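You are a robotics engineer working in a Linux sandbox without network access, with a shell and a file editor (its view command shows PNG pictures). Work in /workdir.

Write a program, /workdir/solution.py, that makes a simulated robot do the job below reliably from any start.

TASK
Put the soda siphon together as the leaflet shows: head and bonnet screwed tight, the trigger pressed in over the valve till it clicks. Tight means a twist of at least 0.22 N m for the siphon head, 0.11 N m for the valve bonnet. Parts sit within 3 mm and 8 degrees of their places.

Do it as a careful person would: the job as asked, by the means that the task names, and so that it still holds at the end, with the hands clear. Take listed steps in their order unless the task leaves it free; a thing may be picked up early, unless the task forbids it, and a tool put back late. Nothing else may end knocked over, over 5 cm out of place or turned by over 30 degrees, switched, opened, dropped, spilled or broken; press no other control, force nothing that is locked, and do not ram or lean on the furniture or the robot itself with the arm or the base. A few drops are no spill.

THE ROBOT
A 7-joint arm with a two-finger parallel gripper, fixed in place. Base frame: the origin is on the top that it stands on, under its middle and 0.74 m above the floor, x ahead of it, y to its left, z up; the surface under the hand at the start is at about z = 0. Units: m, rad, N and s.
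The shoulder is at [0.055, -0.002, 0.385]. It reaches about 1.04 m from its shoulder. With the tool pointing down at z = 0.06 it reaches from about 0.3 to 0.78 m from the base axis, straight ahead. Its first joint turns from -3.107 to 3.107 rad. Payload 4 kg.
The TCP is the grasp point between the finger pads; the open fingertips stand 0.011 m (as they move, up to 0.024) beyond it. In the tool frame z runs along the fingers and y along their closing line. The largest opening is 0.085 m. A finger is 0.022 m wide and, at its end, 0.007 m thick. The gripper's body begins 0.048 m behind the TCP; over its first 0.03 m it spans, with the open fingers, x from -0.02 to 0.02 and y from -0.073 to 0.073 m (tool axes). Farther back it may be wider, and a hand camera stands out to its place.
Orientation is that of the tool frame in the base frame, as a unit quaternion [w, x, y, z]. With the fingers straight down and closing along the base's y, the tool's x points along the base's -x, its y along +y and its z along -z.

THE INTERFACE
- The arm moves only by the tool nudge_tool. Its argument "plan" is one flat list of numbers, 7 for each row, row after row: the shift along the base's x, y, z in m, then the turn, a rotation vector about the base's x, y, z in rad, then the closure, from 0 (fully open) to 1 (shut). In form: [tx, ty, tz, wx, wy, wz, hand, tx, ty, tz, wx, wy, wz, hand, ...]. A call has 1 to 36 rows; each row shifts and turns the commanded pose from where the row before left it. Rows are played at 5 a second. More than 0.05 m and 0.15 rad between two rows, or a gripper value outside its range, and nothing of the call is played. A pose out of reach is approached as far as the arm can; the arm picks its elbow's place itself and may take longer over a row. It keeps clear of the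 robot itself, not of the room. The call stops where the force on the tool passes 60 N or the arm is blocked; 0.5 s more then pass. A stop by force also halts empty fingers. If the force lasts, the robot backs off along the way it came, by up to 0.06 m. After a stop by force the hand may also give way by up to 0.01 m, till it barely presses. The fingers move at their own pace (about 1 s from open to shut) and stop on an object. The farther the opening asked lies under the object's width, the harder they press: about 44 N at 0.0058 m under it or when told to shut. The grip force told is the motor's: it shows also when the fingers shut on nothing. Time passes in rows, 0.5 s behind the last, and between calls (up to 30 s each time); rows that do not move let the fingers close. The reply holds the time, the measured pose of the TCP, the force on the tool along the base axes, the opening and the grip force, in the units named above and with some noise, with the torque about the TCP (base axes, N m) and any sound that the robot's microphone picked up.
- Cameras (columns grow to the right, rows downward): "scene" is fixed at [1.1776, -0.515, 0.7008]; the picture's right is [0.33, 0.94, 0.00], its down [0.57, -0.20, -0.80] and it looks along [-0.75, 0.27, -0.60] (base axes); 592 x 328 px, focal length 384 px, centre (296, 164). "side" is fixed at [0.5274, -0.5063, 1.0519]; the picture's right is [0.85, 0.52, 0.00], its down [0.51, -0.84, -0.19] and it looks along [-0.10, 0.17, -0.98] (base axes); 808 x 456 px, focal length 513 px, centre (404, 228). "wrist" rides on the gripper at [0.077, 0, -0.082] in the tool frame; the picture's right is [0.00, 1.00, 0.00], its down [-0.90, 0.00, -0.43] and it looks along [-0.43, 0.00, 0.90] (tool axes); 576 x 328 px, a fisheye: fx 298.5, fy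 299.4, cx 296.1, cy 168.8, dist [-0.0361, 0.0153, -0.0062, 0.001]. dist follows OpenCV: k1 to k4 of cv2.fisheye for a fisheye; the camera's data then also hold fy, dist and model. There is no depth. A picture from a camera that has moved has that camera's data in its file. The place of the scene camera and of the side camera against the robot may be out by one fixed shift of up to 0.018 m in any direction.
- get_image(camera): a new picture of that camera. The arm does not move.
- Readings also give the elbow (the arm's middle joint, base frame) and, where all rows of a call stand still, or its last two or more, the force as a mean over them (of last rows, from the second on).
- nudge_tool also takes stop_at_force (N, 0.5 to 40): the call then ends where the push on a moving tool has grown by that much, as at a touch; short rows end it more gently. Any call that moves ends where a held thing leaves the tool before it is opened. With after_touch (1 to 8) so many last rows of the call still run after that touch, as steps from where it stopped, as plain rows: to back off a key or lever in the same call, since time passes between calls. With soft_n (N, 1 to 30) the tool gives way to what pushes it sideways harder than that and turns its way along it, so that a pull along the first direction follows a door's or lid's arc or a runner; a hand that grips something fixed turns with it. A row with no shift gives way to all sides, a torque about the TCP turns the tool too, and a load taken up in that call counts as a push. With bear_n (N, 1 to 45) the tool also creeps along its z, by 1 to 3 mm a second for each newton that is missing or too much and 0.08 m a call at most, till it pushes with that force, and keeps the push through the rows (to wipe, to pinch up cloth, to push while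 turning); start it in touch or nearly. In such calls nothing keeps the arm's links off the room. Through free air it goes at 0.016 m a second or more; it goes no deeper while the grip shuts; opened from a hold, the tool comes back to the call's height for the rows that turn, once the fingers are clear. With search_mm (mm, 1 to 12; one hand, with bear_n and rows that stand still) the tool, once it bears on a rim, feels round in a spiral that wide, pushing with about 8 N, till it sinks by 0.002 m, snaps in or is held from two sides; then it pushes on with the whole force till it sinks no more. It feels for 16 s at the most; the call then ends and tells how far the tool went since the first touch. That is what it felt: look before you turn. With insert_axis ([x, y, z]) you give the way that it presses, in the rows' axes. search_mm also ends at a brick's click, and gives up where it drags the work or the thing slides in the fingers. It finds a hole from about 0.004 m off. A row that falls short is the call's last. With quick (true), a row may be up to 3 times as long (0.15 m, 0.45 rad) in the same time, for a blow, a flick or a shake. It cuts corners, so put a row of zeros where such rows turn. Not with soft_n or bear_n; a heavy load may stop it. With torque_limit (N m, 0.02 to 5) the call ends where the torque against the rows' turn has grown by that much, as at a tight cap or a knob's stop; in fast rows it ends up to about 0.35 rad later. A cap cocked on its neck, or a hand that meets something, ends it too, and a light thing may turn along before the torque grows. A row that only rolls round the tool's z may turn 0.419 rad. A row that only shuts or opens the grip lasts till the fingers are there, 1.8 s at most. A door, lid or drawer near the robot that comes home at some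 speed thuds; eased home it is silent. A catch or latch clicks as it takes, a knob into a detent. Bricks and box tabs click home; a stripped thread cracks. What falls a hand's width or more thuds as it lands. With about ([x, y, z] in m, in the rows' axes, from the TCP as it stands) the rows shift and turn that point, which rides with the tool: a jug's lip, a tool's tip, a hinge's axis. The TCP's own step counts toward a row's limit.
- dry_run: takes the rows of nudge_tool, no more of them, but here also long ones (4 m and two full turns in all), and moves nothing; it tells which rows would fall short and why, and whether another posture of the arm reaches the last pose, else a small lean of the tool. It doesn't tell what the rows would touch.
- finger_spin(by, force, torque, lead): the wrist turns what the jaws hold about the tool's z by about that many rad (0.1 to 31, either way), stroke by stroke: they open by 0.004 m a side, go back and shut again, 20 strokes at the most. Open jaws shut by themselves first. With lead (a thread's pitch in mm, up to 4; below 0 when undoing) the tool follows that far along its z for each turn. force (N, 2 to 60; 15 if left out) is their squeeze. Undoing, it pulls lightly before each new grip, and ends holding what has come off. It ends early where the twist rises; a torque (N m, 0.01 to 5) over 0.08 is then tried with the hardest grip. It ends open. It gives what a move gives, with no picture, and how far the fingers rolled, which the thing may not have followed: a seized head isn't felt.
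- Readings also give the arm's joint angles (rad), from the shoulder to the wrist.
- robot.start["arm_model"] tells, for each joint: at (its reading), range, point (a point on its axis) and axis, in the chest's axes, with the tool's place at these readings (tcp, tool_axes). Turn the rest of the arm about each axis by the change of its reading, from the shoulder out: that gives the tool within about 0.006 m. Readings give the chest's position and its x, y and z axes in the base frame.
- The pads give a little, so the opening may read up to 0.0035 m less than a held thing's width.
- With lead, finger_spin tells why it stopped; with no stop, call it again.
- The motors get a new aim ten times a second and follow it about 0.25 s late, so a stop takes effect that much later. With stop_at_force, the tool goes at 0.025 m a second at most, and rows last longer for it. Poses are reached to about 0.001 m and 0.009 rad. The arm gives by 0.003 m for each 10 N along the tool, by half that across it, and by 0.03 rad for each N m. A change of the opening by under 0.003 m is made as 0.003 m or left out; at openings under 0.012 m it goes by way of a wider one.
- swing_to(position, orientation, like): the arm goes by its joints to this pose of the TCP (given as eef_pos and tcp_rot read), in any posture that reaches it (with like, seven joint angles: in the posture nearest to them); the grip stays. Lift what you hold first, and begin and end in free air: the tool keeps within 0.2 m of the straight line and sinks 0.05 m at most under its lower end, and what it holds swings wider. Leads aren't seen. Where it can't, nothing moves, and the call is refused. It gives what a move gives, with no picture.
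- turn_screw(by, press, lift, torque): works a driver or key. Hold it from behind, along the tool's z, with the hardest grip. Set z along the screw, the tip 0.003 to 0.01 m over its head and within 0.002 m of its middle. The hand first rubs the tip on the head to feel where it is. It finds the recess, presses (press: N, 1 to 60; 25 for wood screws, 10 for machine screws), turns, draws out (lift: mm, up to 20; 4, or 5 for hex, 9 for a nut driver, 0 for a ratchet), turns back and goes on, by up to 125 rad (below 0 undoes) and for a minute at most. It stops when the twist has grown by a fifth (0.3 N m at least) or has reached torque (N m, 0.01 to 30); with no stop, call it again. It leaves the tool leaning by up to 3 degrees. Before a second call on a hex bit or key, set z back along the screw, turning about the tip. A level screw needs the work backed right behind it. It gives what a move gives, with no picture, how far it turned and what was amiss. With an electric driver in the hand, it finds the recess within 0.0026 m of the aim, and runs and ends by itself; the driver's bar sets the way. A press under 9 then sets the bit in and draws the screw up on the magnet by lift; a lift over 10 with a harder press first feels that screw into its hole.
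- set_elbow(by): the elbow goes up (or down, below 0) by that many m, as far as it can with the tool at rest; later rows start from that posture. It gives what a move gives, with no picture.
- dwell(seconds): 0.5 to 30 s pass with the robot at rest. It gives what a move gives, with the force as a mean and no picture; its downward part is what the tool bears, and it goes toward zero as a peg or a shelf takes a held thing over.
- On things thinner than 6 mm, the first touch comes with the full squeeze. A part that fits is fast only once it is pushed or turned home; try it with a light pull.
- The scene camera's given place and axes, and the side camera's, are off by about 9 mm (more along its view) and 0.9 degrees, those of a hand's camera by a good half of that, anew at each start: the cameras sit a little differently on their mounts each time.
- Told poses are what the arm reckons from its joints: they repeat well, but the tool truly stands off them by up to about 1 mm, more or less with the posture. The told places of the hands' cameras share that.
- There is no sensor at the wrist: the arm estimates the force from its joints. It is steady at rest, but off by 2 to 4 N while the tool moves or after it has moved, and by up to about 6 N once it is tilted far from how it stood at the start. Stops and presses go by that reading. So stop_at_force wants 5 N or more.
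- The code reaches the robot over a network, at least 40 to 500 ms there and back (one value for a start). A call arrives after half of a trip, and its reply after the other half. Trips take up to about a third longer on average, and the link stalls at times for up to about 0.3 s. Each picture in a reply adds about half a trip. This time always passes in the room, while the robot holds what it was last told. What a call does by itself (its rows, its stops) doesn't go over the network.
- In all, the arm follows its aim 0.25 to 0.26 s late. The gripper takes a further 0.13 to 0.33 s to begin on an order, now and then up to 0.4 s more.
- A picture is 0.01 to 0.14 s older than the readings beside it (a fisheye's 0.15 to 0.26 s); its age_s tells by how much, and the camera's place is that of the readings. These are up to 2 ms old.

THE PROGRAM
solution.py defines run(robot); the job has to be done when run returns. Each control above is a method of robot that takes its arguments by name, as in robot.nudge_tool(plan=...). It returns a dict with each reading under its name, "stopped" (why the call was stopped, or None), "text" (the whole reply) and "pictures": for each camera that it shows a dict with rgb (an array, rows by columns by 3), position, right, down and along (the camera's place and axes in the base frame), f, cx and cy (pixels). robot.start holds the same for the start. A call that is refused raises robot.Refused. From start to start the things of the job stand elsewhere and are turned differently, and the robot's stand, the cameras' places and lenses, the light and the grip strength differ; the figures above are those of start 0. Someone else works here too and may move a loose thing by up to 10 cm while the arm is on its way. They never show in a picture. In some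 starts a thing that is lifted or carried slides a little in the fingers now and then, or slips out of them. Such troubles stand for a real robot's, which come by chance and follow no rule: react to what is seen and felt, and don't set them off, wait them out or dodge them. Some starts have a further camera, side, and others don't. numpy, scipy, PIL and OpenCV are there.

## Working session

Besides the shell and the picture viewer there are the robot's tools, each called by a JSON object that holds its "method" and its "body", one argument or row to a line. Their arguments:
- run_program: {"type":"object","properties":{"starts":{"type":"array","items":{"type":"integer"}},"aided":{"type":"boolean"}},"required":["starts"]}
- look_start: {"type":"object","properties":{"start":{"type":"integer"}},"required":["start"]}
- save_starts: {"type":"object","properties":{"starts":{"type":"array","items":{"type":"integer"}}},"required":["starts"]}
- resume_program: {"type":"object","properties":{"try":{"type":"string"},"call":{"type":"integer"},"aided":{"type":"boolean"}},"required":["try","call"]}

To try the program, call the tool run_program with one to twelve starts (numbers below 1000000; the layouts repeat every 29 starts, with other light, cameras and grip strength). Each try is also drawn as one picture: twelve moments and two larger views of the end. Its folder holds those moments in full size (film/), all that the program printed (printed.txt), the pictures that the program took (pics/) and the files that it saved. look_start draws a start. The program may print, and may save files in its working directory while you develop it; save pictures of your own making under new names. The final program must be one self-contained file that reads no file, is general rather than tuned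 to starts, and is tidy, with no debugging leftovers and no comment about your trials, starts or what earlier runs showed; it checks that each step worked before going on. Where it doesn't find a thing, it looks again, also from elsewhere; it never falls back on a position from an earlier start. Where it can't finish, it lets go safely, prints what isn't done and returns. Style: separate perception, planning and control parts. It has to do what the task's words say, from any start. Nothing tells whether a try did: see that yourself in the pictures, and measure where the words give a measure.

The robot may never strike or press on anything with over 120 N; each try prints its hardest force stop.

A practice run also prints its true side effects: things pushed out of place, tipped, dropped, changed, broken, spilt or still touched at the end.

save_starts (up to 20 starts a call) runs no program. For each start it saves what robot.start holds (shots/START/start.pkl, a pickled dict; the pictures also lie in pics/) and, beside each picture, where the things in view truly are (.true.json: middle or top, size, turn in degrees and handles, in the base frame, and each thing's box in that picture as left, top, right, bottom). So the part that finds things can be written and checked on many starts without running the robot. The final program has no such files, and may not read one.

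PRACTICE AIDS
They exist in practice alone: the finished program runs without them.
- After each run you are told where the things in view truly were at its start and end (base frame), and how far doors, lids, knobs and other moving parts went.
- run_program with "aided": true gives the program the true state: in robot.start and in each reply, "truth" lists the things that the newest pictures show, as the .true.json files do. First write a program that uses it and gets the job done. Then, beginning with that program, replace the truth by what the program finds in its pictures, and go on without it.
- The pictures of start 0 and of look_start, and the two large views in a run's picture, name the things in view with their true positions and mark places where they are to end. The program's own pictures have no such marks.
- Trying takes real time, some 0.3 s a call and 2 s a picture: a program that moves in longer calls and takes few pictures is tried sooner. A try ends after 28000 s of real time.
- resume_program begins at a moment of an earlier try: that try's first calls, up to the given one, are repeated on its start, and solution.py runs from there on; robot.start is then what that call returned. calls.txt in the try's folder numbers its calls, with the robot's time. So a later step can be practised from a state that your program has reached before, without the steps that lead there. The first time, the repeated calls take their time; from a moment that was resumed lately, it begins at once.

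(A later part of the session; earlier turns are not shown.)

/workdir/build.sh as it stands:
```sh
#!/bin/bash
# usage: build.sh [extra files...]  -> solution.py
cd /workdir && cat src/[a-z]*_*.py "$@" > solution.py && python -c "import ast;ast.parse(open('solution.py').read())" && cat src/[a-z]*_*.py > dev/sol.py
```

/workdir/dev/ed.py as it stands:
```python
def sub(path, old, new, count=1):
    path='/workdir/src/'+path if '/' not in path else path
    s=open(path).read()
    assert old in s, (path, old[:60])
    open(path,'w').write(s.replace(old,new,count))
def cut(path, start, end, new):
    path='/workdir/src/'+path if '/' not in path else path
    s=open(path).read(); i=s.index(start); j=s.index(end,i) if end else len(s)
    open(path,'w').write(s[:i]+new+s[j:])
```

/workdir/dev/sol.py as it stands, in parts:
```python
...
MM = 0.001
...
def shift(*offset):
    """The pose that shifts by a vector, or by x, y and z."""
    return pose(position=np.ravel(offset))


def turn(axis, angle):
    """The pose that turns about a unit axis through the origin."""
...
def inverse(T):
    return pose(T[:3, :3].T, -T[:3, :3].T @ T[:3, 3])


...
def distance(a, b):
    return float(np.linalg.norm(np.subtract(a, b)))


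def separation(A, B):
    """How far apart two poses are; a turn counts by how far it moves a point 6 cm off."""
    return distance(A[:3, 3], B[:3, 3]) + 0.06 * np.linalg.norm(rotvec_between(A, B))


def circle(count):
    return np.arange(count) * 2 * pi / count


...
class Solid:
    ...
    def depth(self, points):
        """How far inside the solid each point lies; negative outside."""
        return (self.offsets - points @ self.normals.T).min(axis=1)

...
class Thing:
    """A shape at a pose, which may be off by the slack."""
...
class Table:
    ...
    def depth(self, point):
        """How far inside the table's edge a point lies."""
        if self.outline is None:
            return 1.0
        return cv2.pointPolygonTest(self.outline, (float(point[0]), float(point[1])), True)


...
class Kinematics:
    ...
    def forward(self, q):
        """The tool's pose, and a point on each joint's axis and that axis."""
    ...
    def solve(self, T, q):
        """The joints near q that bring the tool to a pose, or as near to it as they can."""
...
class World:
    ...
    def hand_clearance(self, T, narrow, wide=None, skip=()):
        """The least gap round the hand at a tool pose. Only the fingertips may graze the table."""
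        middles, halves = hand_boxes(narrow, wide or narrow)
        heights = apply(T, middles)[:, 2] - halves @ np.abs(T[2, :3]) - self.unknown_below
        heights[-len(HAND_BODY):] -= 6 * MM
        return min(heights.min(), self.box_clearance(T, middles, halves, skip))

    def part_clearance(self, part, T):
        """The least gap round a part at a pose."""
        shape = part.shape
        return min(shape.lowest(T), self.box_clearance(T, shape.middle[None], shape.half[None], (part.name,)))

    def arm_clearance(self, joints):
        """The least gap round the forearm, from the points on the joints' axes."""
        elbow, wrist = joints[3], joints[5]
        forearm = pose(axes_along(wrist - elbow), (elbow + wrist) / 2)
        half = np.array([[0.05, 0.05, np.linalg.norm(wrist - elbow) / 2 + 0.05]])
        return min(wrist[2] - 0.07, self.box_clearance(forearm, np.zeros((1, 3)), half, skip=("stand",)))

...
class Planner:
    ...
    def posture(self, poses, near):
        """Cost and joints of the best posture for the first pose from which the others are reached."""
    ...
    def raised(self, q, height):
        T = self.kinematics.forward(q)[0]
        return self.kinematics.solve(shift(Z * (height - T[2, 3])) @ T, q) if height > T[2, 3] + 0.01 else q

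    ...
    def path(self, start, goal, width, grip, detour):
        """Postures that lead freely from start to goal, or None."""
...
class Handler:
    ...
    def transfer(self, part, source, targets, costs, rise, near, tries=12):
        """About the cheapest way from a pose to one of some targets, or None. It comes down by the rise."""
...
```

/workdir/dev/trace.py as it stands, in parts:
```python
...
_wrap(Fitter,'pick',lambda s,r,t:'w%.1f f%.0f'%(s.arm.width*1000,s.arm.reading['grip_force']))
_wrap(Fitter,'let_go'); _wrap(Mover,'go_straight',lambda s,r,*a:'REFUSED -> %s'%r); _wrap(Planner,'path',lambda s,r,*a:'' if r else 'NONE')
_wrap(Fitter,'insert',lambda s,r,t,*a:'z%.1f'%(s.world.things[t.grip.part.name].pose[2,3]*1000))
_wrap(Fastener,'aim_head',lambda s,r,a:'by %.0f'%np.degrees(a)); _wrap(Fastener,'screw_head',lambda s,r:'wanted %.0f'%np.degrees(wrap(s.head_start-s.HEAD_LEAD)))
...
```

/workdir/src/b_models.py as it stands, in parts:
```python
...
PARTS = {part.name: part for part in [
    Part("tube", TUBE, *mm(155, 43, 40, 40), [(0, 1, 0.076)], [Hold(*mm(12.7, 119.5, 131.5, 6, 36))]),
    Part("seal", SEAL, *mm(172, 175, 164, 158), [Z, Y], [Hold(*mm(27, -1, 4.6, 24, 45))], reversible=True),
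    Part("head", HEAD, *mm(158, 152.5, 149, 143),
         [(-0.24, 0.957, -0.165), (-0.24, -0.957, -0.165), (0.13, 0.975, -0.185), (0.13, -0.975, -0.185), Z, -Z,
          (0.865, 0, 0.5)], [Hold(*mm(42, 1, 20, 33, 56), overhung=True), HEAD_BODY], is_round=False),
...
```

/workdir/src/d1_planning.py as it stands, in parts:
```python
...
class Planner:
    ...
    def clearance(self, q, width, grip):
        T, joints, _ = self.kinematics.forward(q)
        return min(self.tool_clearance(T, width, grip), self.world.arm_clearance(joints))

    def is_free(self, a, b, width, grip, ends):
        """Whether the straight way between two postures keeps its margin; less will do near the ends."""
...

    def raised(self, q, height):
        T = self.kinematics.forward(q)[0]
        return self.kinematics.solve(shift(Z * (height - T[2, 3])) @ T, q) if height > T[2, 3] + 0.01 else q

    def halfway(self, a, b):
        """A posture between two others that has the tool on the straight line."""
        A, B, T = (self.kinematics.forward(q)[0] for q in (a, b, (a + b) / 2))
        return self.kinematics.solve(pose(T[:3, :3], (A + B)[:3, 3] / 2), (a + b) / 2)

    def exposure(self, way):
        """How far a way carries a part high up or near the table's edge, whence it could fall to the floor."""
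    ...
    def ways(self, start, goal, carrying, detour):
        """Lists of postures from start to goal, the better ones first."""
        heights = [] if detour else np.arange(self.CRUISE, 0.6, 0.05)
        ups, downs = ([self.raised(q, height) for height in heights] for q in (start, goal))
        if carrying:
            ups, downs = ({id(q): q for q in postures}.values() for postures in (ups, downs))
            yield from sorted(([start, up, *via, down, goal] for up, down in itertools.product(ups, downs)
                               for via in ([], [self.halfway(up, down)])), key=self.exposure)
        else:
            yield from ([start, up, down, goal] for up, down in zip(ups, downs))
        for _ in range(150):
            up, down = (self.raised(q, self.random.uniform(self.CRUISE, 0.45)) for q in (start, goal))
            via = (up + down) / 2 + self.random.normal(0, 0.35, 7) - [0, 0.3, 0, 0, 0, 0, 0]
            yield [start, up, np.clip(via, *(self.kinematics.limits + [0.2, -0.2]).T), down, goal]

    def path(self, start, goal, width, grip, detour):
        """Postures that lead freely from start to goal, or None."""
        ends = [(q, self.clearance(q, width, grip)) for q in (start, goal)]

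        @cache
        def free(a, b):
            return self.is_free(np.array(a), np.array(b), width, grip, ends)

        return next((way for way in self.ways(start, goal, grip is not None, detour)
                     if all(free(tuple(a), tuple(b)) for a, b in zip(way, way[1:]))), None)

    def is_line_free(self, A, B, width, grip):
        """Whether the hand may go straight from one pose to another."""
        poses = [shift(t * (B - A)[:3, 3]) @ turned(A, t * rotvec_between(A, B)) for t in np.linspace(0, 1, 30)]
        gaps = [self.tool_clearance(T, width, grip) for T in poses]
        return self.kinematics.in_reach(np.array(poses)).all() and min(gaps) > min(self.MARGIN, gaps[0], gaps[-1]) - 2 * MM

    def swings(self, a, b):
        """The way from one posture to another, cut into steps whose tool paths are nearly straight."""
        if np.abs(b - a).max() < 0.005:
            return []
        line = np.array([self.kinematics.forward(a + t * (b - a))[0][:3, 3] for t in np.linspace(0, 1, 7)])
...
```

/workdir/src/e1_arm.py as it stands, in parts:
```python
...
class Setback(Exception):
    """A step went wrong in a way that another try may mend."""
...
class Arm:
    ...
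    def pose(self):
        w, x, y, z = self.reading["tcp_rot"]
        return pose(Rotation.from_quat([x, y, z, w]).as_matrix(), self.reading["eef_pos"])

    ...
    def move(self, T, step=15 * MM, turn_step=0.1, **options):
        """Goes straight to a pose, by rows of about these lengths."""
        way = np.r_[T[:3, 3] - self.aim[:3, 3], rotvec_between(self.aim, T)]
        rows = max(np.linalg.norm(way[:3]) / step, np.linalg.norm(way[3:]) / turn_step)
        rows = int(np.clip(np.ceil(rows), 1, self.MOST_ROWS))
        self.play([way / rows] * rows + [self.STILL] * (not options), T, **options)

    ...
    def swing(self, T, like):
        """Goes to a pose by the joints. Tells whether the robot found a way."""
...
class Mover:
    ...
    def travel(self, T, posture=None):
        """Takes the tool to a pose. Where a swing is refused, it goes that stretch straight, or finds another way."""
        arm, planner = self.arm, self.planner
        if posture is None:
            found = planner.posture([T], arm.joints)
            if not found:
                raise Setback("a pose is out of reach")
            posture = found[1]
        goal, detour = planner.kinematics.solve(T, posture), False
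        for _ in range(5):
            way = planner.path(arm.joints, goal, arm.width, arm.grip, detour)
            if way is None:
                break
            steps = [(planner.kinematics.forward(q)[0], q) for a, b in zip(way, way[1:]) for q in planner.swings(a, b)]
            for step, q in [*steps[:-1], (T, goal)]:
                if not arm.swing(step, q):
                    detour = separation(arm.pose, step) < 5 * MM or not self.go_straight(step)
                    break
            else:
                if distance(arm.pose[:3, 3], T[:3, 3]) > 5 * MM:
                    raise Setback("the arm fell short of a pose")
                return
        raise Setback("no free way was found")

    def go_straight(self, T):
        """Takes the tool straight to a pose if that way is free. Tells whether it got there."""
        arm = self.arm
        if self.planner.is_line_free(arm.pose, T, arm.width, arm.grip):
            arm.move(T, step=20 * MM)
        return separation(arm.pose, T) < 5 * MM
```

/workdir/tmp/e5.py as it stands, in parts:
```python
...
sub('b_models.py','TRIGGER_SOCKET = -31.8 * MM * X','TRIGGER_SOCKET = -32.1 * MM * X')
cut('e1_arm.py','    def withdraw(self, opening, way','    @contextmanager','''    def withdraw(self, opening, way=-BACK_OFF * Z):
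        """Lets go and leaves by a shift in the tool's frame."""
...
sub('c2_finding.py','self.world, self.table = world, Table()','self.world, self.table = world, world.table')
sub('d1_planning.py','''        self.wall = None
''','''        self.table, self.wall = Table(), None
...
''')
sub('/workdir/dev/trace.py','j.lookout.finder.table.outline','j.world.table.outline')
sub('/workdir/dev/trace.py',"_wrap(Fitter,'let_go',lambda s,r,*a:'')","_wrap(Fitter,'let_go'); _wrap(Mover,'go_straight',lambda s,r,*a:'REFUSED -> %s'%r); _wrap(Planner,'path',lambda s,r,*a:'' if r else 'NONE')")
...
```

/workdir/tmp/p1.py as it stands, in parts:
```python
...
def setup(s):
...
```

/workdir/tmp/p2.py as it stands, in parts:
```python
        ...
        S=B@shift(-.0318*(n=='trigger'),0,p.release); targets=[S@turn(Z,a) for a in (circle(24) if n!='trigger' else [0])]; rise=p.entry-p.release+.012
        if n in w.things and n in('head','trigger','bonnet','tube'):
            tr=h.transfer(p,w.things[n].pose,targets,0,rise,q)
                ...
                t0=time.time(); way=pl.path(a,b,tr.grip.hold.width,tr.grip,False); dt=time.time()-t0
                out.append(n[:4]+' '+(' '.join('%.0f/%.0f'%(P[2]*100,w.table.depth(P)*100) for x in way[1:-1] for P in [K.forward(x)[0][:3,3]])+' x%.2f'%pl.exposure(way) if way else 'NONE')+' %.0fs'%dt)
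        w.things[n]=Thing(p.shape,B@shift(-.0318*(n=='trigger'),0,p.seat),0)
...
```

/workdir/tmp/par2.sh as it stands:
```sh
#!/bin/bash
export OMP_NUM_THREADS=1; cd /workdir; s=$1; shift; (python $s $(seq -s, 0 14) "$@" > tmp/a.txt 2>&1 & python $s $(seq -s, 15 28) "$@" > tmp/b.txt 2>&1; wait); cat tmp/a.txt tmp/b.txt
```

```bash
cd /workdir && export OMP_NUM_THREADS=1; cat > tmp/p3.py <<'EOF'
import sys; sys.path[:0]=['dev','tmp']
from p1 import *
np.set_printoptions(precision=2,suppress=True)
for s in (24,25):
    st,w,pl,h,B=setup(s); q=pl.posture([shift(B[0,3],B[1,3],.3)@turn(X,pi)],np.array(st['joint angles']))[1]; out=[]
    for n,p in PARTS.items():
        S=B@shift(-.0318*(n=='trigger'),0,p.release); targets=[S@turn(Z,a) for a in (circle(24) if n!='trigger' else [0])]; rise=p.entry-p.release+.012
        if n=='bonnet':
            tr=h.transfer(p,w.things[n].pose,targets,0,rise,q)
            del w.things[n]; K=pl.kinematics; a=K.solve(shift(0,0,tr.lift)@tr.source@tr.grip.tool,tr.pick_posture); b=K.solve(shift(0,0,rise)@tr.target@tr.grip.tool,tr.place_posture)
            print(a,b,K.forward(a)[0][:3,3],tr.lift)
            for x in [a+t*(pl.raised(a,.2)-a) for t in np.linspace(0,1,8)]+[b]:
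                T,J,_=K.forward(x); print(T[:3,3],[round(v*1e3,1) for v in (w.hand_clearance(T,.032),w.part_clearance(p,T@inverse(tr.grip.tool)),w.arm_clearance(J))])
        w.things[n]=Thing(p.shape,B@shift(-.0318*(n=='trigger'),0,p.seat),0)
EOF
python tmp/p3.py
```

```text
[-0.08  1.19  0.    1.    0.26  1.09  0.96] [-0.45  0.62  0.    1.49 -0.31  1.03 -1.48] [ 0.66 -0.12  0.06] 0.03
[ 0.66 -0.12  0.06] [14.5, 21.5, 60.0]
[ 0.66 -0.12  0.08] [15.3, 37.9, 60.0]
[ 0.67 -0.12  0.1 ] [26.8, 38.9, 60.0]
[ 0.67 -0.12  0.12] [31.0, 39.5, 60.0]
[ 0.67 -0.12  0.14] [32.7, 40.7, 60.0]
[ 0.67 -0.12  0.16] [34.7, 32.5, 60.0]
[ 0.66 -0.12  0.18] [29.2, 29.0, 60.0]
[ 0.66 -0.12  0.2 ] [31.6, 28.5, 60.0]
[ 0.56 -0.16  0.26] [22.0, 12.5, 60.0]
[ 0.4   0.84 -0.    1.96  0.    0.33  2.02] [ 0.37  0.64  0.    1.44 -0.    1.07  0.42] [0.44 0.16 0.06] 0.03
[0.44 0.16 0.06] [4.9, 28.9, 60.0]
[0.45 0.17 0.08] [1.7, 40.6, 60.0]
[0.45 0.17 0.1 ] [np.float64(-3.3), 38.6, 60.0]
[0.45 0.17 0.12] [np.float64(-3.9), 37.6, 60.0]
[0.45 0.17 0.14] [np.float64(-3.9), 39.0, 60.0]
[0.45 0.17 0.16] [5.9, 29.3, 60.0]
[0.45 0.17 0.18] [18.8, 28.6, 60.0]
[0.44 0.16 0.2 ] [28.1, 32.2, 60.0]
[0.55 0.19 0.26] [20.9, 12.5, 60.0]
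```

```bash
cd /workdir && export OMP_NUM_THREADS=1; cat > tmp/e6.py <<'EOF'
from ed import *
cut('d1_planning.py','    def path(self, start, goal, width, grip, detour):','    def is_line_free(','''    def path(self, start, goal, width, grip, detour):
        """Free steps from start to goal, or None. Each is a tool pose and a posture, or no posture to go straight."""
        ends = [(q, self.clearance(q, width, grip)) for q in (start, goal)]

        @cache
        def steps(a, b, upright):
            a, b, forward = np.array(a), np.array(b), self.kinematics.forward
            if self.is_free(a, b, width, grip, ends):
                return [(forward(q)[0], q) for q in self.swings(a, b)]
            if upright and self.is_line_free(forward(a)[0], forward(b)[0], width, grip):
                return [(forward(b)[0], None)]
            return None

        for way in self.ways(start, goal, grip is not None, detour):
            legs = [(tuple(a), tuple(b), a is start or b is goal) for a, b in zip(way, way[1:])]
            legs = [(a, b, at_end and i in (0, len(legs) - 1)) for i, (a, b, at_end) in enumerate(legs)]
            if all(steps(*leg) is not None for leg in legs):
                return [step for leg in legs for step in steps(*leg)]
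        return None

''')
sub('d1_planning.py','''            legs = [(tuple(a), tuple(b), a is start or b is goal) for a, b in zip(way, way[1:])]
            legs = [(a, b, at_end and i in (0, len(legs) - 1)) for i, (a, b, at_end) in enumerate(legs)]
''','''            legs = [(tuple(way[i]), tuple(way[i + 1]), i in (0, len(way) - 2)) for i in range(len(way) - 1)]
''')
cut('e1_arm.py','        for _ in range(5):\n            way = planner.path','    def go_straight','''        for _ in range(5):
            steps = planner.path(arm.joints, goal, arm.width, arm.grip, detour)
            if steps is None:
                break
            for step, q in [*steps[:-1], (T, steps[-1][1] if steps else goal)]:
                if q is None:
                    arm.move(step, step=20 * MM)
                elif not arm.swing(step, q):
                    detour = not self.go_straight(step)
                    break
            else:
                if distance(arm.pose[:3, 3], T[:3, 3]) > 5 * MM:
                    raise Setback("the arm fell short of a pose")
                return
            if separation(arm.pose, T) < 3 * MM:
                return
        raise Setback("no free way was found")

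''')
sub('e1_arm.py','''                if q is None:
                    arm.move(step, step=20 * MM)
                elif not arm.swing(step, q):
                    detour = not self.go_straight(step)
                    break
            else:
                if distance(arm.pose[:3, 3], T[:3, 3]) > 5 * MM:
                    raise Setback("the arm fell short of a pose")
                return
            if separation(arm.pose, T) < 3 * MM:
                return
''','''                if q is None or not arm.swing(step, q):
                    detour = not self.go_straight(step)
                    if detour or q is not None:
                        break
            if separation(arm.pose, T) < 5 * MM:
                return
''')
sub('/workdir/tmp/p2.py',"' '.join('%.0f/%.0f'%(P[2]*100,w.table.depth(P)*100) for x in way[1:-1] for P in [K.forward(x)[0][:3,3]])+' x%.2f'%pl.exposure(way)","' '.join('%.0f%s'%(T[2,3]*100,'L'*(x is None)) for T,x in way)")
sub('/workdir/tmp/p2.py',"n in('head','trigger','bonnet','tube')","1")
sub('/workdir/dev/trace.py',"'' if r else 'NONE')\n","'' if r is not None else 'NONE')\n") if "'' if r else 'NONE')\n" in open('/workdir/dev/trace.py').read() else None
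EOF
PYTHONPATH=dev python tmp/e6.py; grep -n "Planner,'path'" dev/trace.py | cut -c1-250; ./build.sh dev/trace.py; tmp/par2.sh tmp/p2.py | grep "L\|NONE\|Error\|[4-9]s"; sed -n '/def travel/,$p' src/e1_arm.py
```

```text
72:_wrap(Fitter,'let_go'); _wrap(Mover,'go_straight',lambda s,r,*a:'REFUSED -> %s'%r); _wrap(Planner,'path',lambda s,r,*a:'' if r is not None else 'NONE')
22 tube 28 37 31 0s | seal 12 27 21 0s | head 12 22 32 18 1s | stem 12 32 27 0s | spri 12 23 32 27 0s | bonn 27L 26 1s
24 tube 30 37 31 0s | seal 12 27 21 0s | head 17 32 24 27 18 1s | stem 12 32 27 0s | spri 17 32 27 0s | bonn 28L 35 39 26 3s
25 tube 30 37 31 0s | seal 12 22 21 0s | head 12 20 22 27 18 1s | stem 27 24 28 42 24 2s | spri 12 22 32 27 0s | bonn NONE 6s | trig 12 22 32 24 1s
27 tube 30 37 31 0s | seal 12 27 21 0s | head 12 20 27 18 1s | stem 17L 23 32 27 0s | spri 27L 27 0s | bonn 12 22 32 26 0s
    def travel(self, T, posture=None):
        """Takes the tool to a pose. Where a swing is refused, it goes that stretch straight, or finds another way."""
        arm, planner = self.arm, self.planner
        if posture is None:
            found = planner.posture([T], arm.joints)
            if not found:
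                raise Setback("a pose is out of reach")
            posture = found[1]
        goal, detour = planner.kinematics.solve(T, posture), False
        for _ in range(5):
            steps = planner.path(arm.joints, goal, arm.width, arm.grip, detour)
            if steps is None:
                break
            for step, q in [*steps[:-1], (T, steps[-1][1] if steps else goal)]:
                if q is None or not arm.swing(step, q):
                    detour = not self.go_straight(step)
                    if detour or q is not None:
                        break
            if separation(arm.pose, T) < 5 * MM:
                return
        raise Setback("no free way was found")

    def go_straight(self, T):
        """Takes the tool straight to a pose if that way is free. Tells whether it got there."""
        arm = self.arm
        if self.planner.is_line_free(arm.pose, T, arm.width, arm.grip):
            arm.move(T, step=20 * MM)
        return separation(arm.pose, T) < 5 * MM
```

```bash
cd /workdir && export OMP_NUM_THREADS=1; cat > tmp/e7.py <<'EOF'
from ed import *
cut('d1_planning.py','    def raised(self, q, height):','    def halfway','''    def raised(self, q, height, aside=(0, 0)):
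        """The posture that has the tool at a height, if it is lower."""
        T = self.kinematics.forward(q)[0]
        return self.kinematics.solve(shift(*aside, height - T[2, 3]) @ T, q) if height > T[2, 3] + 0.01 else q

''')
sub('d1_planning.py','''        for _ in range(150):
            up, down = (self.raised(q, self.random.uniform(self.CRUISE, 0.45)) for q in (start, goal))
''','''        for spread in np.linspace(0, 0.15, 200):
            up, down = (self.raised(q, self.random.uniform(self.CRUISE, 0.45), self.random.normal(0, spread, 2))
                        for q in (start, goal))
''')
EOF
PYTHONPATH=dev python tmp/e7.py; ./build.sh dev/trace.py; python tmp/p2.py 24,25,25,25
```

```text
24 tube 30 37 31 0s | seal 12 27 21 0s | head 17 32 24 27 18 1s | stem 12 32 27 0s | spri 17 32 27 0s | bonn 12L 38 68 46 26 1s
25 tube 30 37 31 0s | seal 12 22 21 0s | head 12 20 22 27 18 1s | stem 27 24 28 42 24 2s | spri 12 22 32 27 0s | bonn 13 35 69 44 26 2s | trig 12 22 32 24 1s
25 tube 30 37 31 0s | seal 12 22 21 0s | head 12 20 22 27 18 1s | stem 27 24 28 42 24 2s | spri 12 22 32 27 0s | bonn 13 35 69 44 26 2s | trig 12 22 32 24 1s
25 tube 30 37 31 0s | seal 12 22 21 0s | head 12 20 22 27 18 1s | stem 27 24 28 42 24 2s | spri 12 22 32 27 0s | bonn 13 35 69 44 26 2s | trig 12 22 32 24 1s
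```

```bash
cd /workdir && export OMP_NUM_THREADS=1; cat > tmp/e8.py <<'EOF'
from ed import *
cut('d1_planning.py','        for spread in np.linspace(0, 0.15, 200):','    def path(','''        for spread in (0.04, 0.07, 0.1, 0.13):
            yield from sorted((self.roundabout(start, goal, spread) for _ in range(50)), key=self.exposure)

    def roundabout(self, start, goal, spread):
        """A way that leaves the direct one at random, by about this much."""
        up, down = (self.raised(q, self.random.uniform(self.CRUISE, 0.45), self.random.normal(0, spread, 2))
                    for q in (start, goal))
        via = (up + down) / 2 + self.random.normal(0, 3 * spread, 7) - [0, 2 * spread, 0, 0, 0, 0, 0]
        return [start, up, np.clip(via, *(self.kinematics.limits + [0.2, -0.2]).T), down, goal]

''')
EOF
PYTHONPATH=dev python tmp/e8.py; ./build.sh dev/trace.py; python tmp/p2.py 24,25
```

```text
24 tube 30 37 31 0s | seal 12 27 21 0s | head 17 32 24 27 18 1s | stem 12 32 27 0s | spri 17 32 27 0s | bonn 12 33 26 1s
25 tube 30 37 31 0s | seal 12 22 21 0s | head 12 20 22 27 18 1s | stem 27 24 28 42 24 2s | spri 12 22 32 27 0s | bonn 19L 19 33 26 1s | trig 12 22 32 24 1s
```

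{"method": "run_program", "body": {
  "starts": [7,13,14,15,16,17,18,19],
  "aided": true
}}

```text
start 7: the program ran to its end; ended at 978 s after 394 calls; force stops 0; side effects: none; picture: runs/031_start7/film.png
truly, at the start (base frame, m): dip tube middle [0.021, -0.238, 0.078], turned -32.0 degrees; neck seal middle [0.072, -0.27, 0.027], turned -32.0 degrees; valve stem middle [0.133, -0.262, 0.035], turned -113.0 degrees; valve spring middle [0.264, -0.597, 0.012], turned -109.0 degrees; siphon head middle [0.431, -0.73, 0.016], turned 114.0 degrees; valve bonnet middle [0.155, -0.555, 0.011], turned -83.0 degrees; siphon trigger middle [0.376, -0.47, 0.007], turned 26.0 degrees; siphon bottle middle [0.255, -0.453, 0.078], turned -45.0 degrees; parts board middle [0.072, -0.27, 0.036], turned -32.0 degrees; parts board middle [0.453, -0.594, 0.017], turned -45.0 degrees; leaflet middle [0.436, -0.214, 0.133], turned -53.0 degrees
truly, at the end (base frame, m): dip tube middle [0.254, -0.452, 0.106], turned 77.0 degrees; neck seal middle [0.254, -0.453, 0.161], turned 40.0 degrees; valve stem middle [0.133, -0.262, 0.035], turned -113.0 degrees; valve spring middle [0.264, -0.597, 0.012], turned -109.0 degrees; siphon head middle [0.409, -0.728, 0.016], turned 63.0 degrees; valve bonnet middle [0.155, -0.555, 0.011], turned -83.0 degrees; siphon trigger middle [0.376, -0.47, 0.007], turned 26.0 degrees
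The head: it slipped out of the fingers.
The head: it wasn't found.
The head: it wasn't found.
Not finished: the head couldn't be fitted. Still to be fitted: head, stem, spring, bonnet, trigger.

start 13: the program ran to its end; ended at 836 s after 324 calls; force stops 0; side effects: none; picture: runs/031_start13/film.png
truly, at the start (base frame, m): dip tube middle [0.24, -0.409, 0.078], turned 35.0 degrees; neck seal middle [0.289, -0.375, 0.027], turned 35.0 degrees; valve stem middle [0.253, -0.347, 0.035], turned 37.0 degrees; valve spring middle [0.586, -0.218, 0.012], turned -54.0 degrees; siphon head middle [0.546, -0.329, 0.016], turned -106.0 degrees; valve bonnet middle [0.653, -0.339, 0.011], turned 135.0 degrees; siphon trigger middle [0.676, -0.433, 0.007], turned -92.0 degrees; leaflet middle [0.482, 0.053, 0.133], turned 14.0 degrees; siphon bottle middle [0.45, -0.24, 0.078], turned 0.0 degrees
truly, at the end (base frame, m): dip tube middle [0.45, -0.24, 0.106], turned 53.0 degrees; neck seal middle [0.45, -0.24, 0.16], turned 53.0 degrees; valve stem middle [0.45, -0.24, 0.2], turned -167.0 degrees; valve spring middle [0.45, -0.24, 0.196], turned 162.0 degrees; siphon head middle [0.44, -0.235, 0.172], turned 154.0 degrees; valve bonnet middle [0.45, -0.24, 0.203], turned -79.0 degrees; siphon trigger middle [0.482, -0.255, 0.206], turned 157.0 degrees; siphon bottle middle [0.45, -0.24, 0.078], turned 0.0 degrees; parts board middle [0.69, -0.2, 0.017], turned 0.0 degrees; leaflet middle [0.482, 0.053, 0.133], turned 14.0 degrees; parts board middle [0.289, -0.375, 0.036], turned 35.0 degrees
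The siphon is put together.

start 14: the program ran to its end; ended at 798 s after 317 calls; force stops 0; side effects: none; picture: runs/031_start14/film.png
truly, at the start (base frame, m): dip tube middle [0.278, -0.252, 0.078], turned -12.0 degrees; neck seal middle [0.336, -0.265, 0.027], turned -12.0 degrees; valve stem middle [0.485, -0.272, 0.023], turned -114.0 degrees; valve spring middle [0.551, -0.316, 0.012], turned -150.0 degrees; siphon head middle [0.62, -0.298, 0.016], turned 84.0 degrees; valve bonnet middle [0.619, -0.168, 0.011], turned -14.0 degrees; siphon trigger middle [0.786, -0.106, 0.018], turned -173.0 degrees; siphon bottle middle [0.5, -0.14, 0.078], turned 0.0 degrees; parts board middle [0.336, -0.265, 0.036], turned -12.0 degrees; parts board middle [0.786, -0.137, 0.017], turned -25.0 degrees; leaflet middle [0.549, 0.172, 0.133], turned 12.0 degrees
truly, at the end (base frame, m): dip tube middle [0.5, -0.141, 0.106], turned 24.0 degrees; neck seal middle [0.5, -0.141, 0.16], turned 15.0 degrees; valve stem middle [0.5, -0.141, 0.2], turned 88.0 degrees; valve spring middle [0.5, -0.14, 0.196], turned 6.0 degrees; siphon head middle [0.489, -0.138, 0.172], turned 169.0 degrees; valve bonnet middle [0.5, -0.14, 0.203], turned -157.0 degrees; siphon trigger middle [0.534, -0.147, 0.206], turned 170.0 degrees; siphon bottle middle [0.5, -0.14, 0.078], turned 0.0 degrees; parts board middle [0.785, -0.137, 0.017], turned -25.0 degrees; leaflet middle [0.549, 0.172, 0.133], turned 12.0 degrees; parts board middle [0.336, -0.265, 0.036], turned -12.0 degrees
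The siphon is put together.

start 15: the program ran to its end; ended at 952 s after 379 calls; force stops 0; side effects: none; picture: runs/031_start15/film.png
truly, at the start (base frame, m): dip tube middle [0.215, -0.308, 0.078], turned 6.0 degrees; neck seal middle [0.274, -0.302, 0.027], turned 6.0 degrees; valve stem middle [0.397, -0.312, 0.023], turned -46.0 degrees; valve spring middle [0.531, -0.404, 0.012], turned -44.0 degrees; siphon head middle [0.676, -0.313, 0.016], turned 160.0 degrees; valve bonnet middle [0.572, -0.349, 0.011], turned 166.0 degrees; siphon trigger middle [0.844, -0.321, 0.007], turned -166.0 degrees; leaflet middle [0.489, 0.035, 0.133], turned -19.0 degrees
truly, at the end (base frame, m): dip tube middle [0.5, -0.24, 0.106], turned 52.0 degrees; neck seal middle [0.501, -0.24, 0.16], turned 31.0 degrees; valve stem middle [0.5, -0.24, 0.2], turned 160.0 degrees; valve spring middle [0.5, -0.241, 0.196], turned 101.0 degrees; siphon head middle [0.492, -0.233, 0.172], turned 136.0 degrees; valve bonnet middle [0.5, -0.24, 0.203], turned -57.0 degrees; siphon trigger middle [0.525, -0.265, 0.206], turned 135.0 degrees; siphon bottle middle [0.5, -0.24, 0.078], turned 0.0 degrees; leaflet middle [0.489, 0.035, 0.133], turned -19.0 degrees; parts board middle [0.74, -0.2, 0.017], turned 0.0 degrees; parts board middle [0.274, -0.302, 0.036], turned 6.0 degrees
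The spring: the fingers closed to 9.9 mm on it.
The siphon is put together.

start 16: the program ran to its end; ended at 1037 s after 435 calls; force stops 0; side effects: none; picture: runs/031_start16/film.png
truly, at the start (base frame, m): dip tube middle [0.158, -0.219, 0.078], turned -38.0 degrees; neck seal middle [0.205, -0.256, 0.027], turned -38.0 degrees; valve stem middle [0.191, -0.593, 0.023], turned -63.0 degrees; valve spring middle [0.382, -0.605, 0.012], turned -162.0 degrees; siphon head middle [0.318, -0.653, 0.016], turned -67.0 degrees; valve bonnet middle [0.377, -0.546, 0.011], turned 152.0 degrees; siphon trigger middle [0.599, -0.546, 0.012], turned 2.0 degrees
truly, at the end (base frame, m): dip tube middle [0.29, -0.417, 0.106], turned -1.0 degrees; neck seal middle [0.29, -0.417, 0.16], turned 27.0 degrees; valve stem middle [0.29, -0.418, 0.2], turned 53.0 degrees; valve spring middle [0.29, -0.418, 0.196], turned 145.0 degrees; siphon head middle [0.282, -0.409, 0.172], turned 134.0 degrees; valve bonnet middle [0.29, -0.417, 0.203], turned -118.0 degrees; siphon trigger middle [0.314, -0.443, 0.206], turned 133.0 degrees; siphon bottle middle [0.29, -0.417, 0.078], turned -44.0 degrees; leaflet middle [0.404, -0.189, 0.133], turned -49.0 degrees; parts board middle [0.205, -0.256, 0.036], turned -38.0 degrees; parts board middle [0.521, -0.535, 0.017], turned -66.0 degrees
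The seal: it slipped out of the fingers.
The head: it slipped out of the fingers.
The spring: it slipped out of the fingers.
The siphon is put together.

start 17: the program ran to its end; ended at 789 s after 344 calls; force stops 0; side effects: none; picture: runs/031_start17/film.png
truly, at the start (base frame, m): dip tube middle [0.231, -0.158, 0.078], turned -25.0 degrees; neck seal middle [0.286, -0.183, 0.027], turned -25.0 degrees; valve stem middle [0.432, -0.353, 0.023], turned -25.0 degrees; valve spring middle [0.821, -0.326, 0.012], turned -179.0 degrees; siphon head middle [0.725, -0.249, 0.016], turned -14.0 degrees; valve bonnet middle [0.765, -0.322, 0.011], turned -136.0 degrees; siphon trigger middle [0.631, -0.118, 0.007], turned -34.0 degrees; siphon bottle middle [0.5, -0.19, 0.078], turned 0.0 degrees; leaflet middle [0.517, 0.085, 0.133], turned 1.0 degrees; parts board middle [0.763, -0.113, 0.017], turned 14.0 degrees; parts board middle [0.286, -0.183, 0.036], turned -25.0 degrees
truly, at the end (base frame, m): dip tube middle [0.5, -0.19, 0.106], turned 13.0 degrees; neck seal middle [0.501, -0.19, 0.16], turned 46.0 degrees; valve stem middle [0.432, -0.353, 0.023], turned -25.0 degrees; valve spring middle [0.821, -0.326, 0.012], turned -179.0 degrees; siphon head middle [0.489, -0.186, 0.172], turned 161.0 degrees; valve bonnet middle [0.765, -0.322, 0.011], turned -136.0 degrees; siphon trigger middle [0.631, -0.118, 0.007], turned -34.0 degrees; parts board middle [0.763, -0.113, 0.017], turned 14.0 degrees
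The head: it wasn't found.
The head: it wasn't found.
Not finished: the head couldn't be fitted. Still to be fitted: head, stem, spring, bonnet, trigger.

start 18: the program ran to its end; ended at 1086 s after 437 calls; force stops 0; side effects: none; picture: runs/031_start18/film.png
truly, at the start (base frame, m): dip tube middle [0.092, -0.266, 0.078], turned -6.0 degrees; neck seal middle [0.151, -0.273, 0.027], turned -6.0 degrees; valve stem middle [0.322, -0.319, 0.023], turned -40.0 degrees; valve spring middle [0.543, -0.293, 0.012], turned 16.0 degrees; siphon head middle [0.486, -0.397, 0.016], turned 58.0 degrees; valve bonnet middle [0.67, -0.348, 0.011], turned -166.0 degrees; siphon trigger middle [0.784, -0.21, 0.007], turned -56.0 degrees; leaflet middle [0.38, -0.017, 0.133], turned -7.0 degrees
truly, at the end (base frame, m): dip tube middle [0.4, -0.24, 0.106], turned 45.0 degrees; neck seal middle [0.399, -0.24, 0.16], turned 43.0 degrees; valve stem middle [0.4, -0.24, 0.2], turned 92.0 degrees; valve spring middle [0.4, -0.24, 0.196], turned 112.0 degrees; siphon head middle [0.394, -0.23, 0.172], turned 119.0 degrees; valve bonnet middle [0.4, -0.24, 0.203], turned 46.0 degrees; siphon trigger middle [0.417, -0.271, 0.206], turned 119.0 degrees; siphon bottle middle [0.4, -0.24, 0.078], turned -1.0 degrees; leaflet middle [0.38, -0.017, 0.133], turned -7.0 degrees
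The head: it wasn't found.
The siphon is put together.

start 19: the program ran to its end; ended at 1283 s after 485 calls; force stops 0; side effects: none; picture: runs/031_start19/film.png
truly, at the start (base frame, m): dip tube middle [0.306, -0.019, 0.078], turned 31.0 degrees; neck seal middle [0.357, 0.012, 0.027], turned 31.0 degrees; valve stem middle [0.371, 0.177, 0.023], turned -100.0 degrees; valve spring middle [0.448, 0.116, 0.012], turned 140.0 degrees; siphon head middle [0.609, 0.193, 0.016], turned -165.0 degrees; valve bonnet middle [0.642, 0.303, 0.011], turned -164.0 degrees; siphon trigger middle [0.742, 0.435, 0.007], turned 143.0 degrees; siphon bottle middle [0.452, 0.255, 0.078], turned 45.0 degrees; leaflet middle [0.235, 0.321, 0.133], turned 58.0 degrees; parts board middle [0.357, 0.012, 0.036], turned 31.0 degrees
truly, at the end (base frame, m): dip tube middle [0.452, 0.254, 0.106], turned 7.0 degrees; neck seal middle [0.452, 0.254, 0.16], turned 41.0 degrees; valve stem middle [0.453, 0.255, 0.2], turned 122.0 degrees; valve spring middle [0.452, 0.255, 0.196], turned 63.0 degrees; siphon head middle [0.442, 0.25, 0.172], turned -154.0 degrees; valve bonnet middle [0.452, 0.255, 0.203], turned -10.0 degrees; siphon trigger middle [0.484, 0.27, 0.206], turned -157.0 degrees; siphon bottle middle [0.452, 0.255, 0.078], turned 44.0 degrees; leaflet middle [0.235, 0.321, 0.133], turned 58.0 degrees; parts board middle [0.594, 0.453, 0.017], turned 45.0 degrees
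The head: it wasn't found.
The stem: no free way was found.
The siphon is put together.
```

```bash
cd /workdir; python tmp/sum.py 031 | grep -v "REFUSED swing" | cut -c1-250; grep "head" runs/031_start7/trace.txt | grep -v " -$" | head -24 | cut -c1-120; echo; grep "head" runs/031_start17/trace.txt | grep -v " -$" | head -24 | cut -c1-120
```

```text
031_start13 F26@315 T1.1@114 q tu1.00 se1.18 se1.01 he0.99 he0.59 bo1.58 bo1.53 tr1.36 | yaw ['150'] ['155/154'] | stop 0 srch 0 | st se:set
031_start14 F23@307 T0.8@307 q tu0.88 se1.16 se0.97 he1.06 he0.88 bo1.53 bo1.24 tr1.29 | yaw ['165'] ['169/169'] | stop 0 srch 0 | st se:set
031_start15 F25@371 T1.0@366 q tu0.95 se0.96 se0.90 he1.12 he0.81 bo1.47 bo1.42 tr1.16 | yaw ['135'] ['134/136'] | stop 1 srch 2 | st se:set
      [77 193s] on_siphon seal q0.96 off [ 0.3 -1.1  7.5] err[-0.5 -1.6 -1.2] tilt 10/22
      [226 526s] SETBACK in pick the fingers closed to 9.9 mm on it
031_start16 F13@425 T0.7@162 q tu1.04 se1.23 se1.09 he0.95 he0.78 bo1.57 bo1.28 tr1.10 | yaw ['120'] ['133/134'] | stop 1 srch 0 | st se:set
      [73 191s]     insert swing  [ 273.7 -289.6  146.6] F [1.2, 1.5, 0.2] tz -0.02 w23.7 ['heard: thud', 'stopped: the held thing left the tool']
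      [73 191s] SETBACK in insert it slipped out of the fingers
      [90 229s] confirm q1.24 err[-0.1  0.3 -1.3] tilt 14/20
      [97 242s] held seal moved [-3.3  0.2  4.1] rot [-0.1  5.2 -0.2] e0.78 err[ 0.7  0.8 -7. ] tilt 5/10
      [99 244s] held seal moved [-0.4 -0.3  0.3] rot [0.2 0.4 0.3] e0.77 err[ 0.2 -0.  -7. ] tilt 0/14
      [138 321s] SETBACK in pick it slipped out of the fingers
      [280 626s] SETBACK in pick it slipped out of the fingers
      [311 684s] held spring moved [ 0.1  0.4 -0.1] rot [-0.2  1.2  0.1] e0.58 err[-1.4 -0.4  0.2] tilt 1/179
      [313 686s] held spring moved [0.  0.2 0.2] rot [-0.1  0.4  0.1] e0.57 err[-0.8  0.3  0.1] tilt 0/179
031_start17 F21@89 T0.9@114 q tu0.92 se1.01 se0.95 he0.99 he0.22 he0.27 | yaw ['150'] [] | stop 0 srch 1 | st se:set he:loo
      [83 201s] on_siphon seal q1.01 off [ 0.  -0.9  8.7] err[-0.6 -0.1 -0. ] tilt 13/27
      [269 621s] SETBACK in locate it wasn't found
      [343 785s] SETBACK in locate it wasn't found
031_start18 F26@424 T0.8@172 q tu1.01 se1.18 se1.00 he0.63 he0.19 he0.29 he0.67 he0.92 bo1.51 bo1.45 tr1.14 | yaw ['120', '120'] ['117/119'] | stop 0 srch 1 | st se:set he:loo
      [254 616s] go_straight REFUSED -> False
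      [254 616s] go_straight REFUSED -> False
      [255 618s] go_straight REFUSED -> False
      [256 619s] go_straight REFUSED -> False
      [257 620s] go_straight REFUSED -> False
      [268 648s] SETBACK in locate it wasn't found
      [273 659s] on_siphon head q0.67 off [ 0.5 -0.4 -1.1] err[ 14.4 -17.7  -1.1] tilt 0/0 yaw -46/127
      [338 783s] held spring moved [-0.9  0.2  0.5] rot [ 0.1 -5.2  0. ] e0.59 err[ 0.6 -0.2 -1. ] tilt 5/0
      [342 786s] held spring moved [ 0.1  0.  -0.1] rot [-0.1 -0.5  0. ] e0.70 err[-0.2 -0.1 -1. ] tilt 0/7
031_start19 F26@474 T1.4@323 q tu0.73 tu0.71 se1.12 se0.97 he0.17 he0.82 he0.20 he0.11 he0.57 he0.90 bo1.36 bo0.90 tr1.34 | yaw ['-150', '-150'] ['-156/-154'] | stop 0 srch 1 | st se:set he:loo
      [292 769s] SETBACK in locate it wasn't found
      [335 865s] SETBACK in pick no free way was found
      [348 894s] go_straight REFUSED -> True
      [354 904s] go_straight REFUSED -> True
      [467 1243s] go_straight REFUSED -> True
031_start7 F7@87 T1.0@355 q tu0.74 se0.98 se1.02 he-0.45 he-0.54 | yaw [] [] | stop 0 srch 1 | st se:set he:loo
      [114 282s] SETBACK in insert it slipped out of the fingers
      [239 590s] SETBACK in locate it wasn't found
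      [393 973s] SETBACK in locate it wasn't found
[99 245s] note head q1.03 n2 err[ 1.1 -0.2  0.6] tilt 99/100 yaw 115/114
[103 253s] note head q1.03 n3 err[ 1.  -0.6  0.6] tilt 99/100 yaw 115/114
[103 253s] transfer head a90 back4 up0 tilt30 g0.2 c2.6
[118 290s] note head q1.09 n2 err[1.  0.  0.6] tilt 99/100 yaw 62/63
[125 304s] note head q0.79 n2 err[ 0.9 -0.   0.6] tilt 99/100 yaw 64/63
[130 320s] note head q0.73 n3 err[ 0.6 -0.6  0.6] tilt 99/100 yaw 64/63
[130 320s] note head q0.68 n1 err[ 1.1 -4.   0.6] tilt 99/100 yaw 61/63
[136 336s] note head q1.02 n2 err[ 1.3 -0.   0.6] tilt 99/100 yaw 63/63
[143 351s] note head q0.87 n2 err[-0.2 -0.   0.6] tilt 99/100 yaw 64/63
[148 367s] note head q0.71 n3 err[-0.4 -0.5  0.6] tilt 99/100 yaw 65/63
[153 380s] note head q1.29 n2 err[ 62.1 182.1   0.8] tilt 93/100 yaw -96/63
[169 412s] note head q1.24 n2 err[1.3 0.3 0.6] tilt 99/100 yaw 63/63
[176 429s] note head q0.79 n2 err[-0.5 -0.4  0.6] tilt 99/100 yaw 65/63
[180 438s] note head q0.73 n3 err[-0.5 -0.   0.6] tilt 99/100 yaw 65/63
[180 438s] note head q0.59 n1 err[-1.1 -0.2  0.6] tilt 99/100 yaw 65/63
[186 456s] note head q1.00 n2 err[1.3 0.5 0.6] tilt 99/100 yaw 63/63
[193 470s] note head q0.73 n2 err[ 0.2 -0.7  0.6] tilt 99/100 yaw 65/63
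[198 487s] note head q0.69 n3 err[ 0.1 -0.6  0.6] tilt 99/100 yaw 65/63
[198 487s] note head q0.83 n1 err[ 1.5 -1.1  0.6] tilt 99/100 yaw 63/63
[204 503s] note head q0.99 n2 err[1.3 0.2 0.6] tilt 99/100 yaw 62/63
[211 519s] note head q0.57 n2 err[-0.3 -1.7  0.6] tilt 99/100 yaw 65/63
[215 527s] note head q0.73 n3 err[ 0.8 -0.6  0.6] tilt 99/100 yaw 64/63
[215 527s] note head q0.81 n1 err[ 1.3 -1.2  0.6] tilt 99/100 yaw 63/63
[237 585s]     locate:head swing  [195.9  85.9 270.7] F [0.1, 0.1, -0.5] tz 0.07 w33.3 ['stopped: the arm was blocked']

[101 230s] note head q1.07 n2 err[0.  0.7 0.6] tilt 99/100 yaw -14/-14
[101 230s] transfer head a90 back-4 up0 tilt18 g-0.2 c2.3
[115 259s] held head moved [ 0.2 -0.4  0.3] rot [ 0.   0.2 -0.5] e0.46 err[-0.9 -0.7 -0.1] tilt 1/1 yaw 112/111
[126 281s] on_siphon head q0.99 off [-0.7  0.3  5.9] err[-0.2  0.5  0.2] tilt 1/0 yaw 110/111
[126 281s] state_of head set on
[134 301s]     aim_head nudge torque=0.6 [ 499.6 -189.6  216.7] F [1.5, 1.2, -2.6] tz 0.04 w32.0 []
[135 303s] aim_head by -62
[136 308s]     screw_head nudge bear_n=6,torque=0.45 [ 500.6 -190.1  205.1] F [1.2, 0.5, 4.8] tz 0.17 w32.0 []
[143 322s]     screw_head nudge bear_n=6,torque=0.45 [ 499.9 -189.6  204.8] F [1.5, 0.1, 5.3] tz 0.07 w32.0 []
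[150 338s]     screw_head nudge bear_n=6,torque=0.45 [ 499.6 -190.   203.3] F [-0.6, 1.2, 6.2] tz 0.0 w32.0 []
[157 355s]     screw_head nudge bear_n=6,torque=0.45 [ 499.4 -190.2  202.8] F [-2.1, -1.2, 5.4] tz 0.18 w32.0 []
[164 370s]     screw_head nudge bear_n=6,torque=0.45 [ 499.4 -189.9  202. ] F [2.1, -0.2, 6.0] tz 0.02 w32.0 []
[171 386s]     screw_head nudge bear_n=6,torque=0.45 [ 499.2 -190.6  200.1] F [0.2, 0.3, 6.0] tz 0.21 w32.0 []
[178 401s]     screw_head nudge bear_n=6,torque=0.45 [ 499.5 -189.7  198.6] F [0.4, 0.6, 1.7] tz -0.05 w31.3 ['stopped i
[179 405s]     screw_head nudge torque=0.6 [ 499.6 -189.3  198.4] F [0.0, 0.4, -0.6] tz 0.1 w32.0 ['stopped in row 12: t
[181 408s] screw_head wanted 150
[186 417s] on_siphon head q0.22 NONE
[190 433s] on_siphon head q0.27 NONE cpu 8
[190 433s] state_of head loose cpu 12
[213 503s] note head q0.96 n2 err[ 196.1   -8.1 -151.7] tilt 101/0 yaw 157/161
[228 544s] note head q0.88 n2 err[-265.4 -249.  -151.7] tilt 101/0 yaw 59/161
[250 589s] note head q0.76 n2 err[ 402.3  257.7 -151.7] tilt 101/0 yaw 2/161
[269 621s] note head q0.59 n2 err[-294.9  300.8 -155.4] tilt 99/0 yaw 51/161
[288 673s] note head q0.69 n2 err[ 486.3 -164.4 -129.4] tilt 60/0 yaw -6/161
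```

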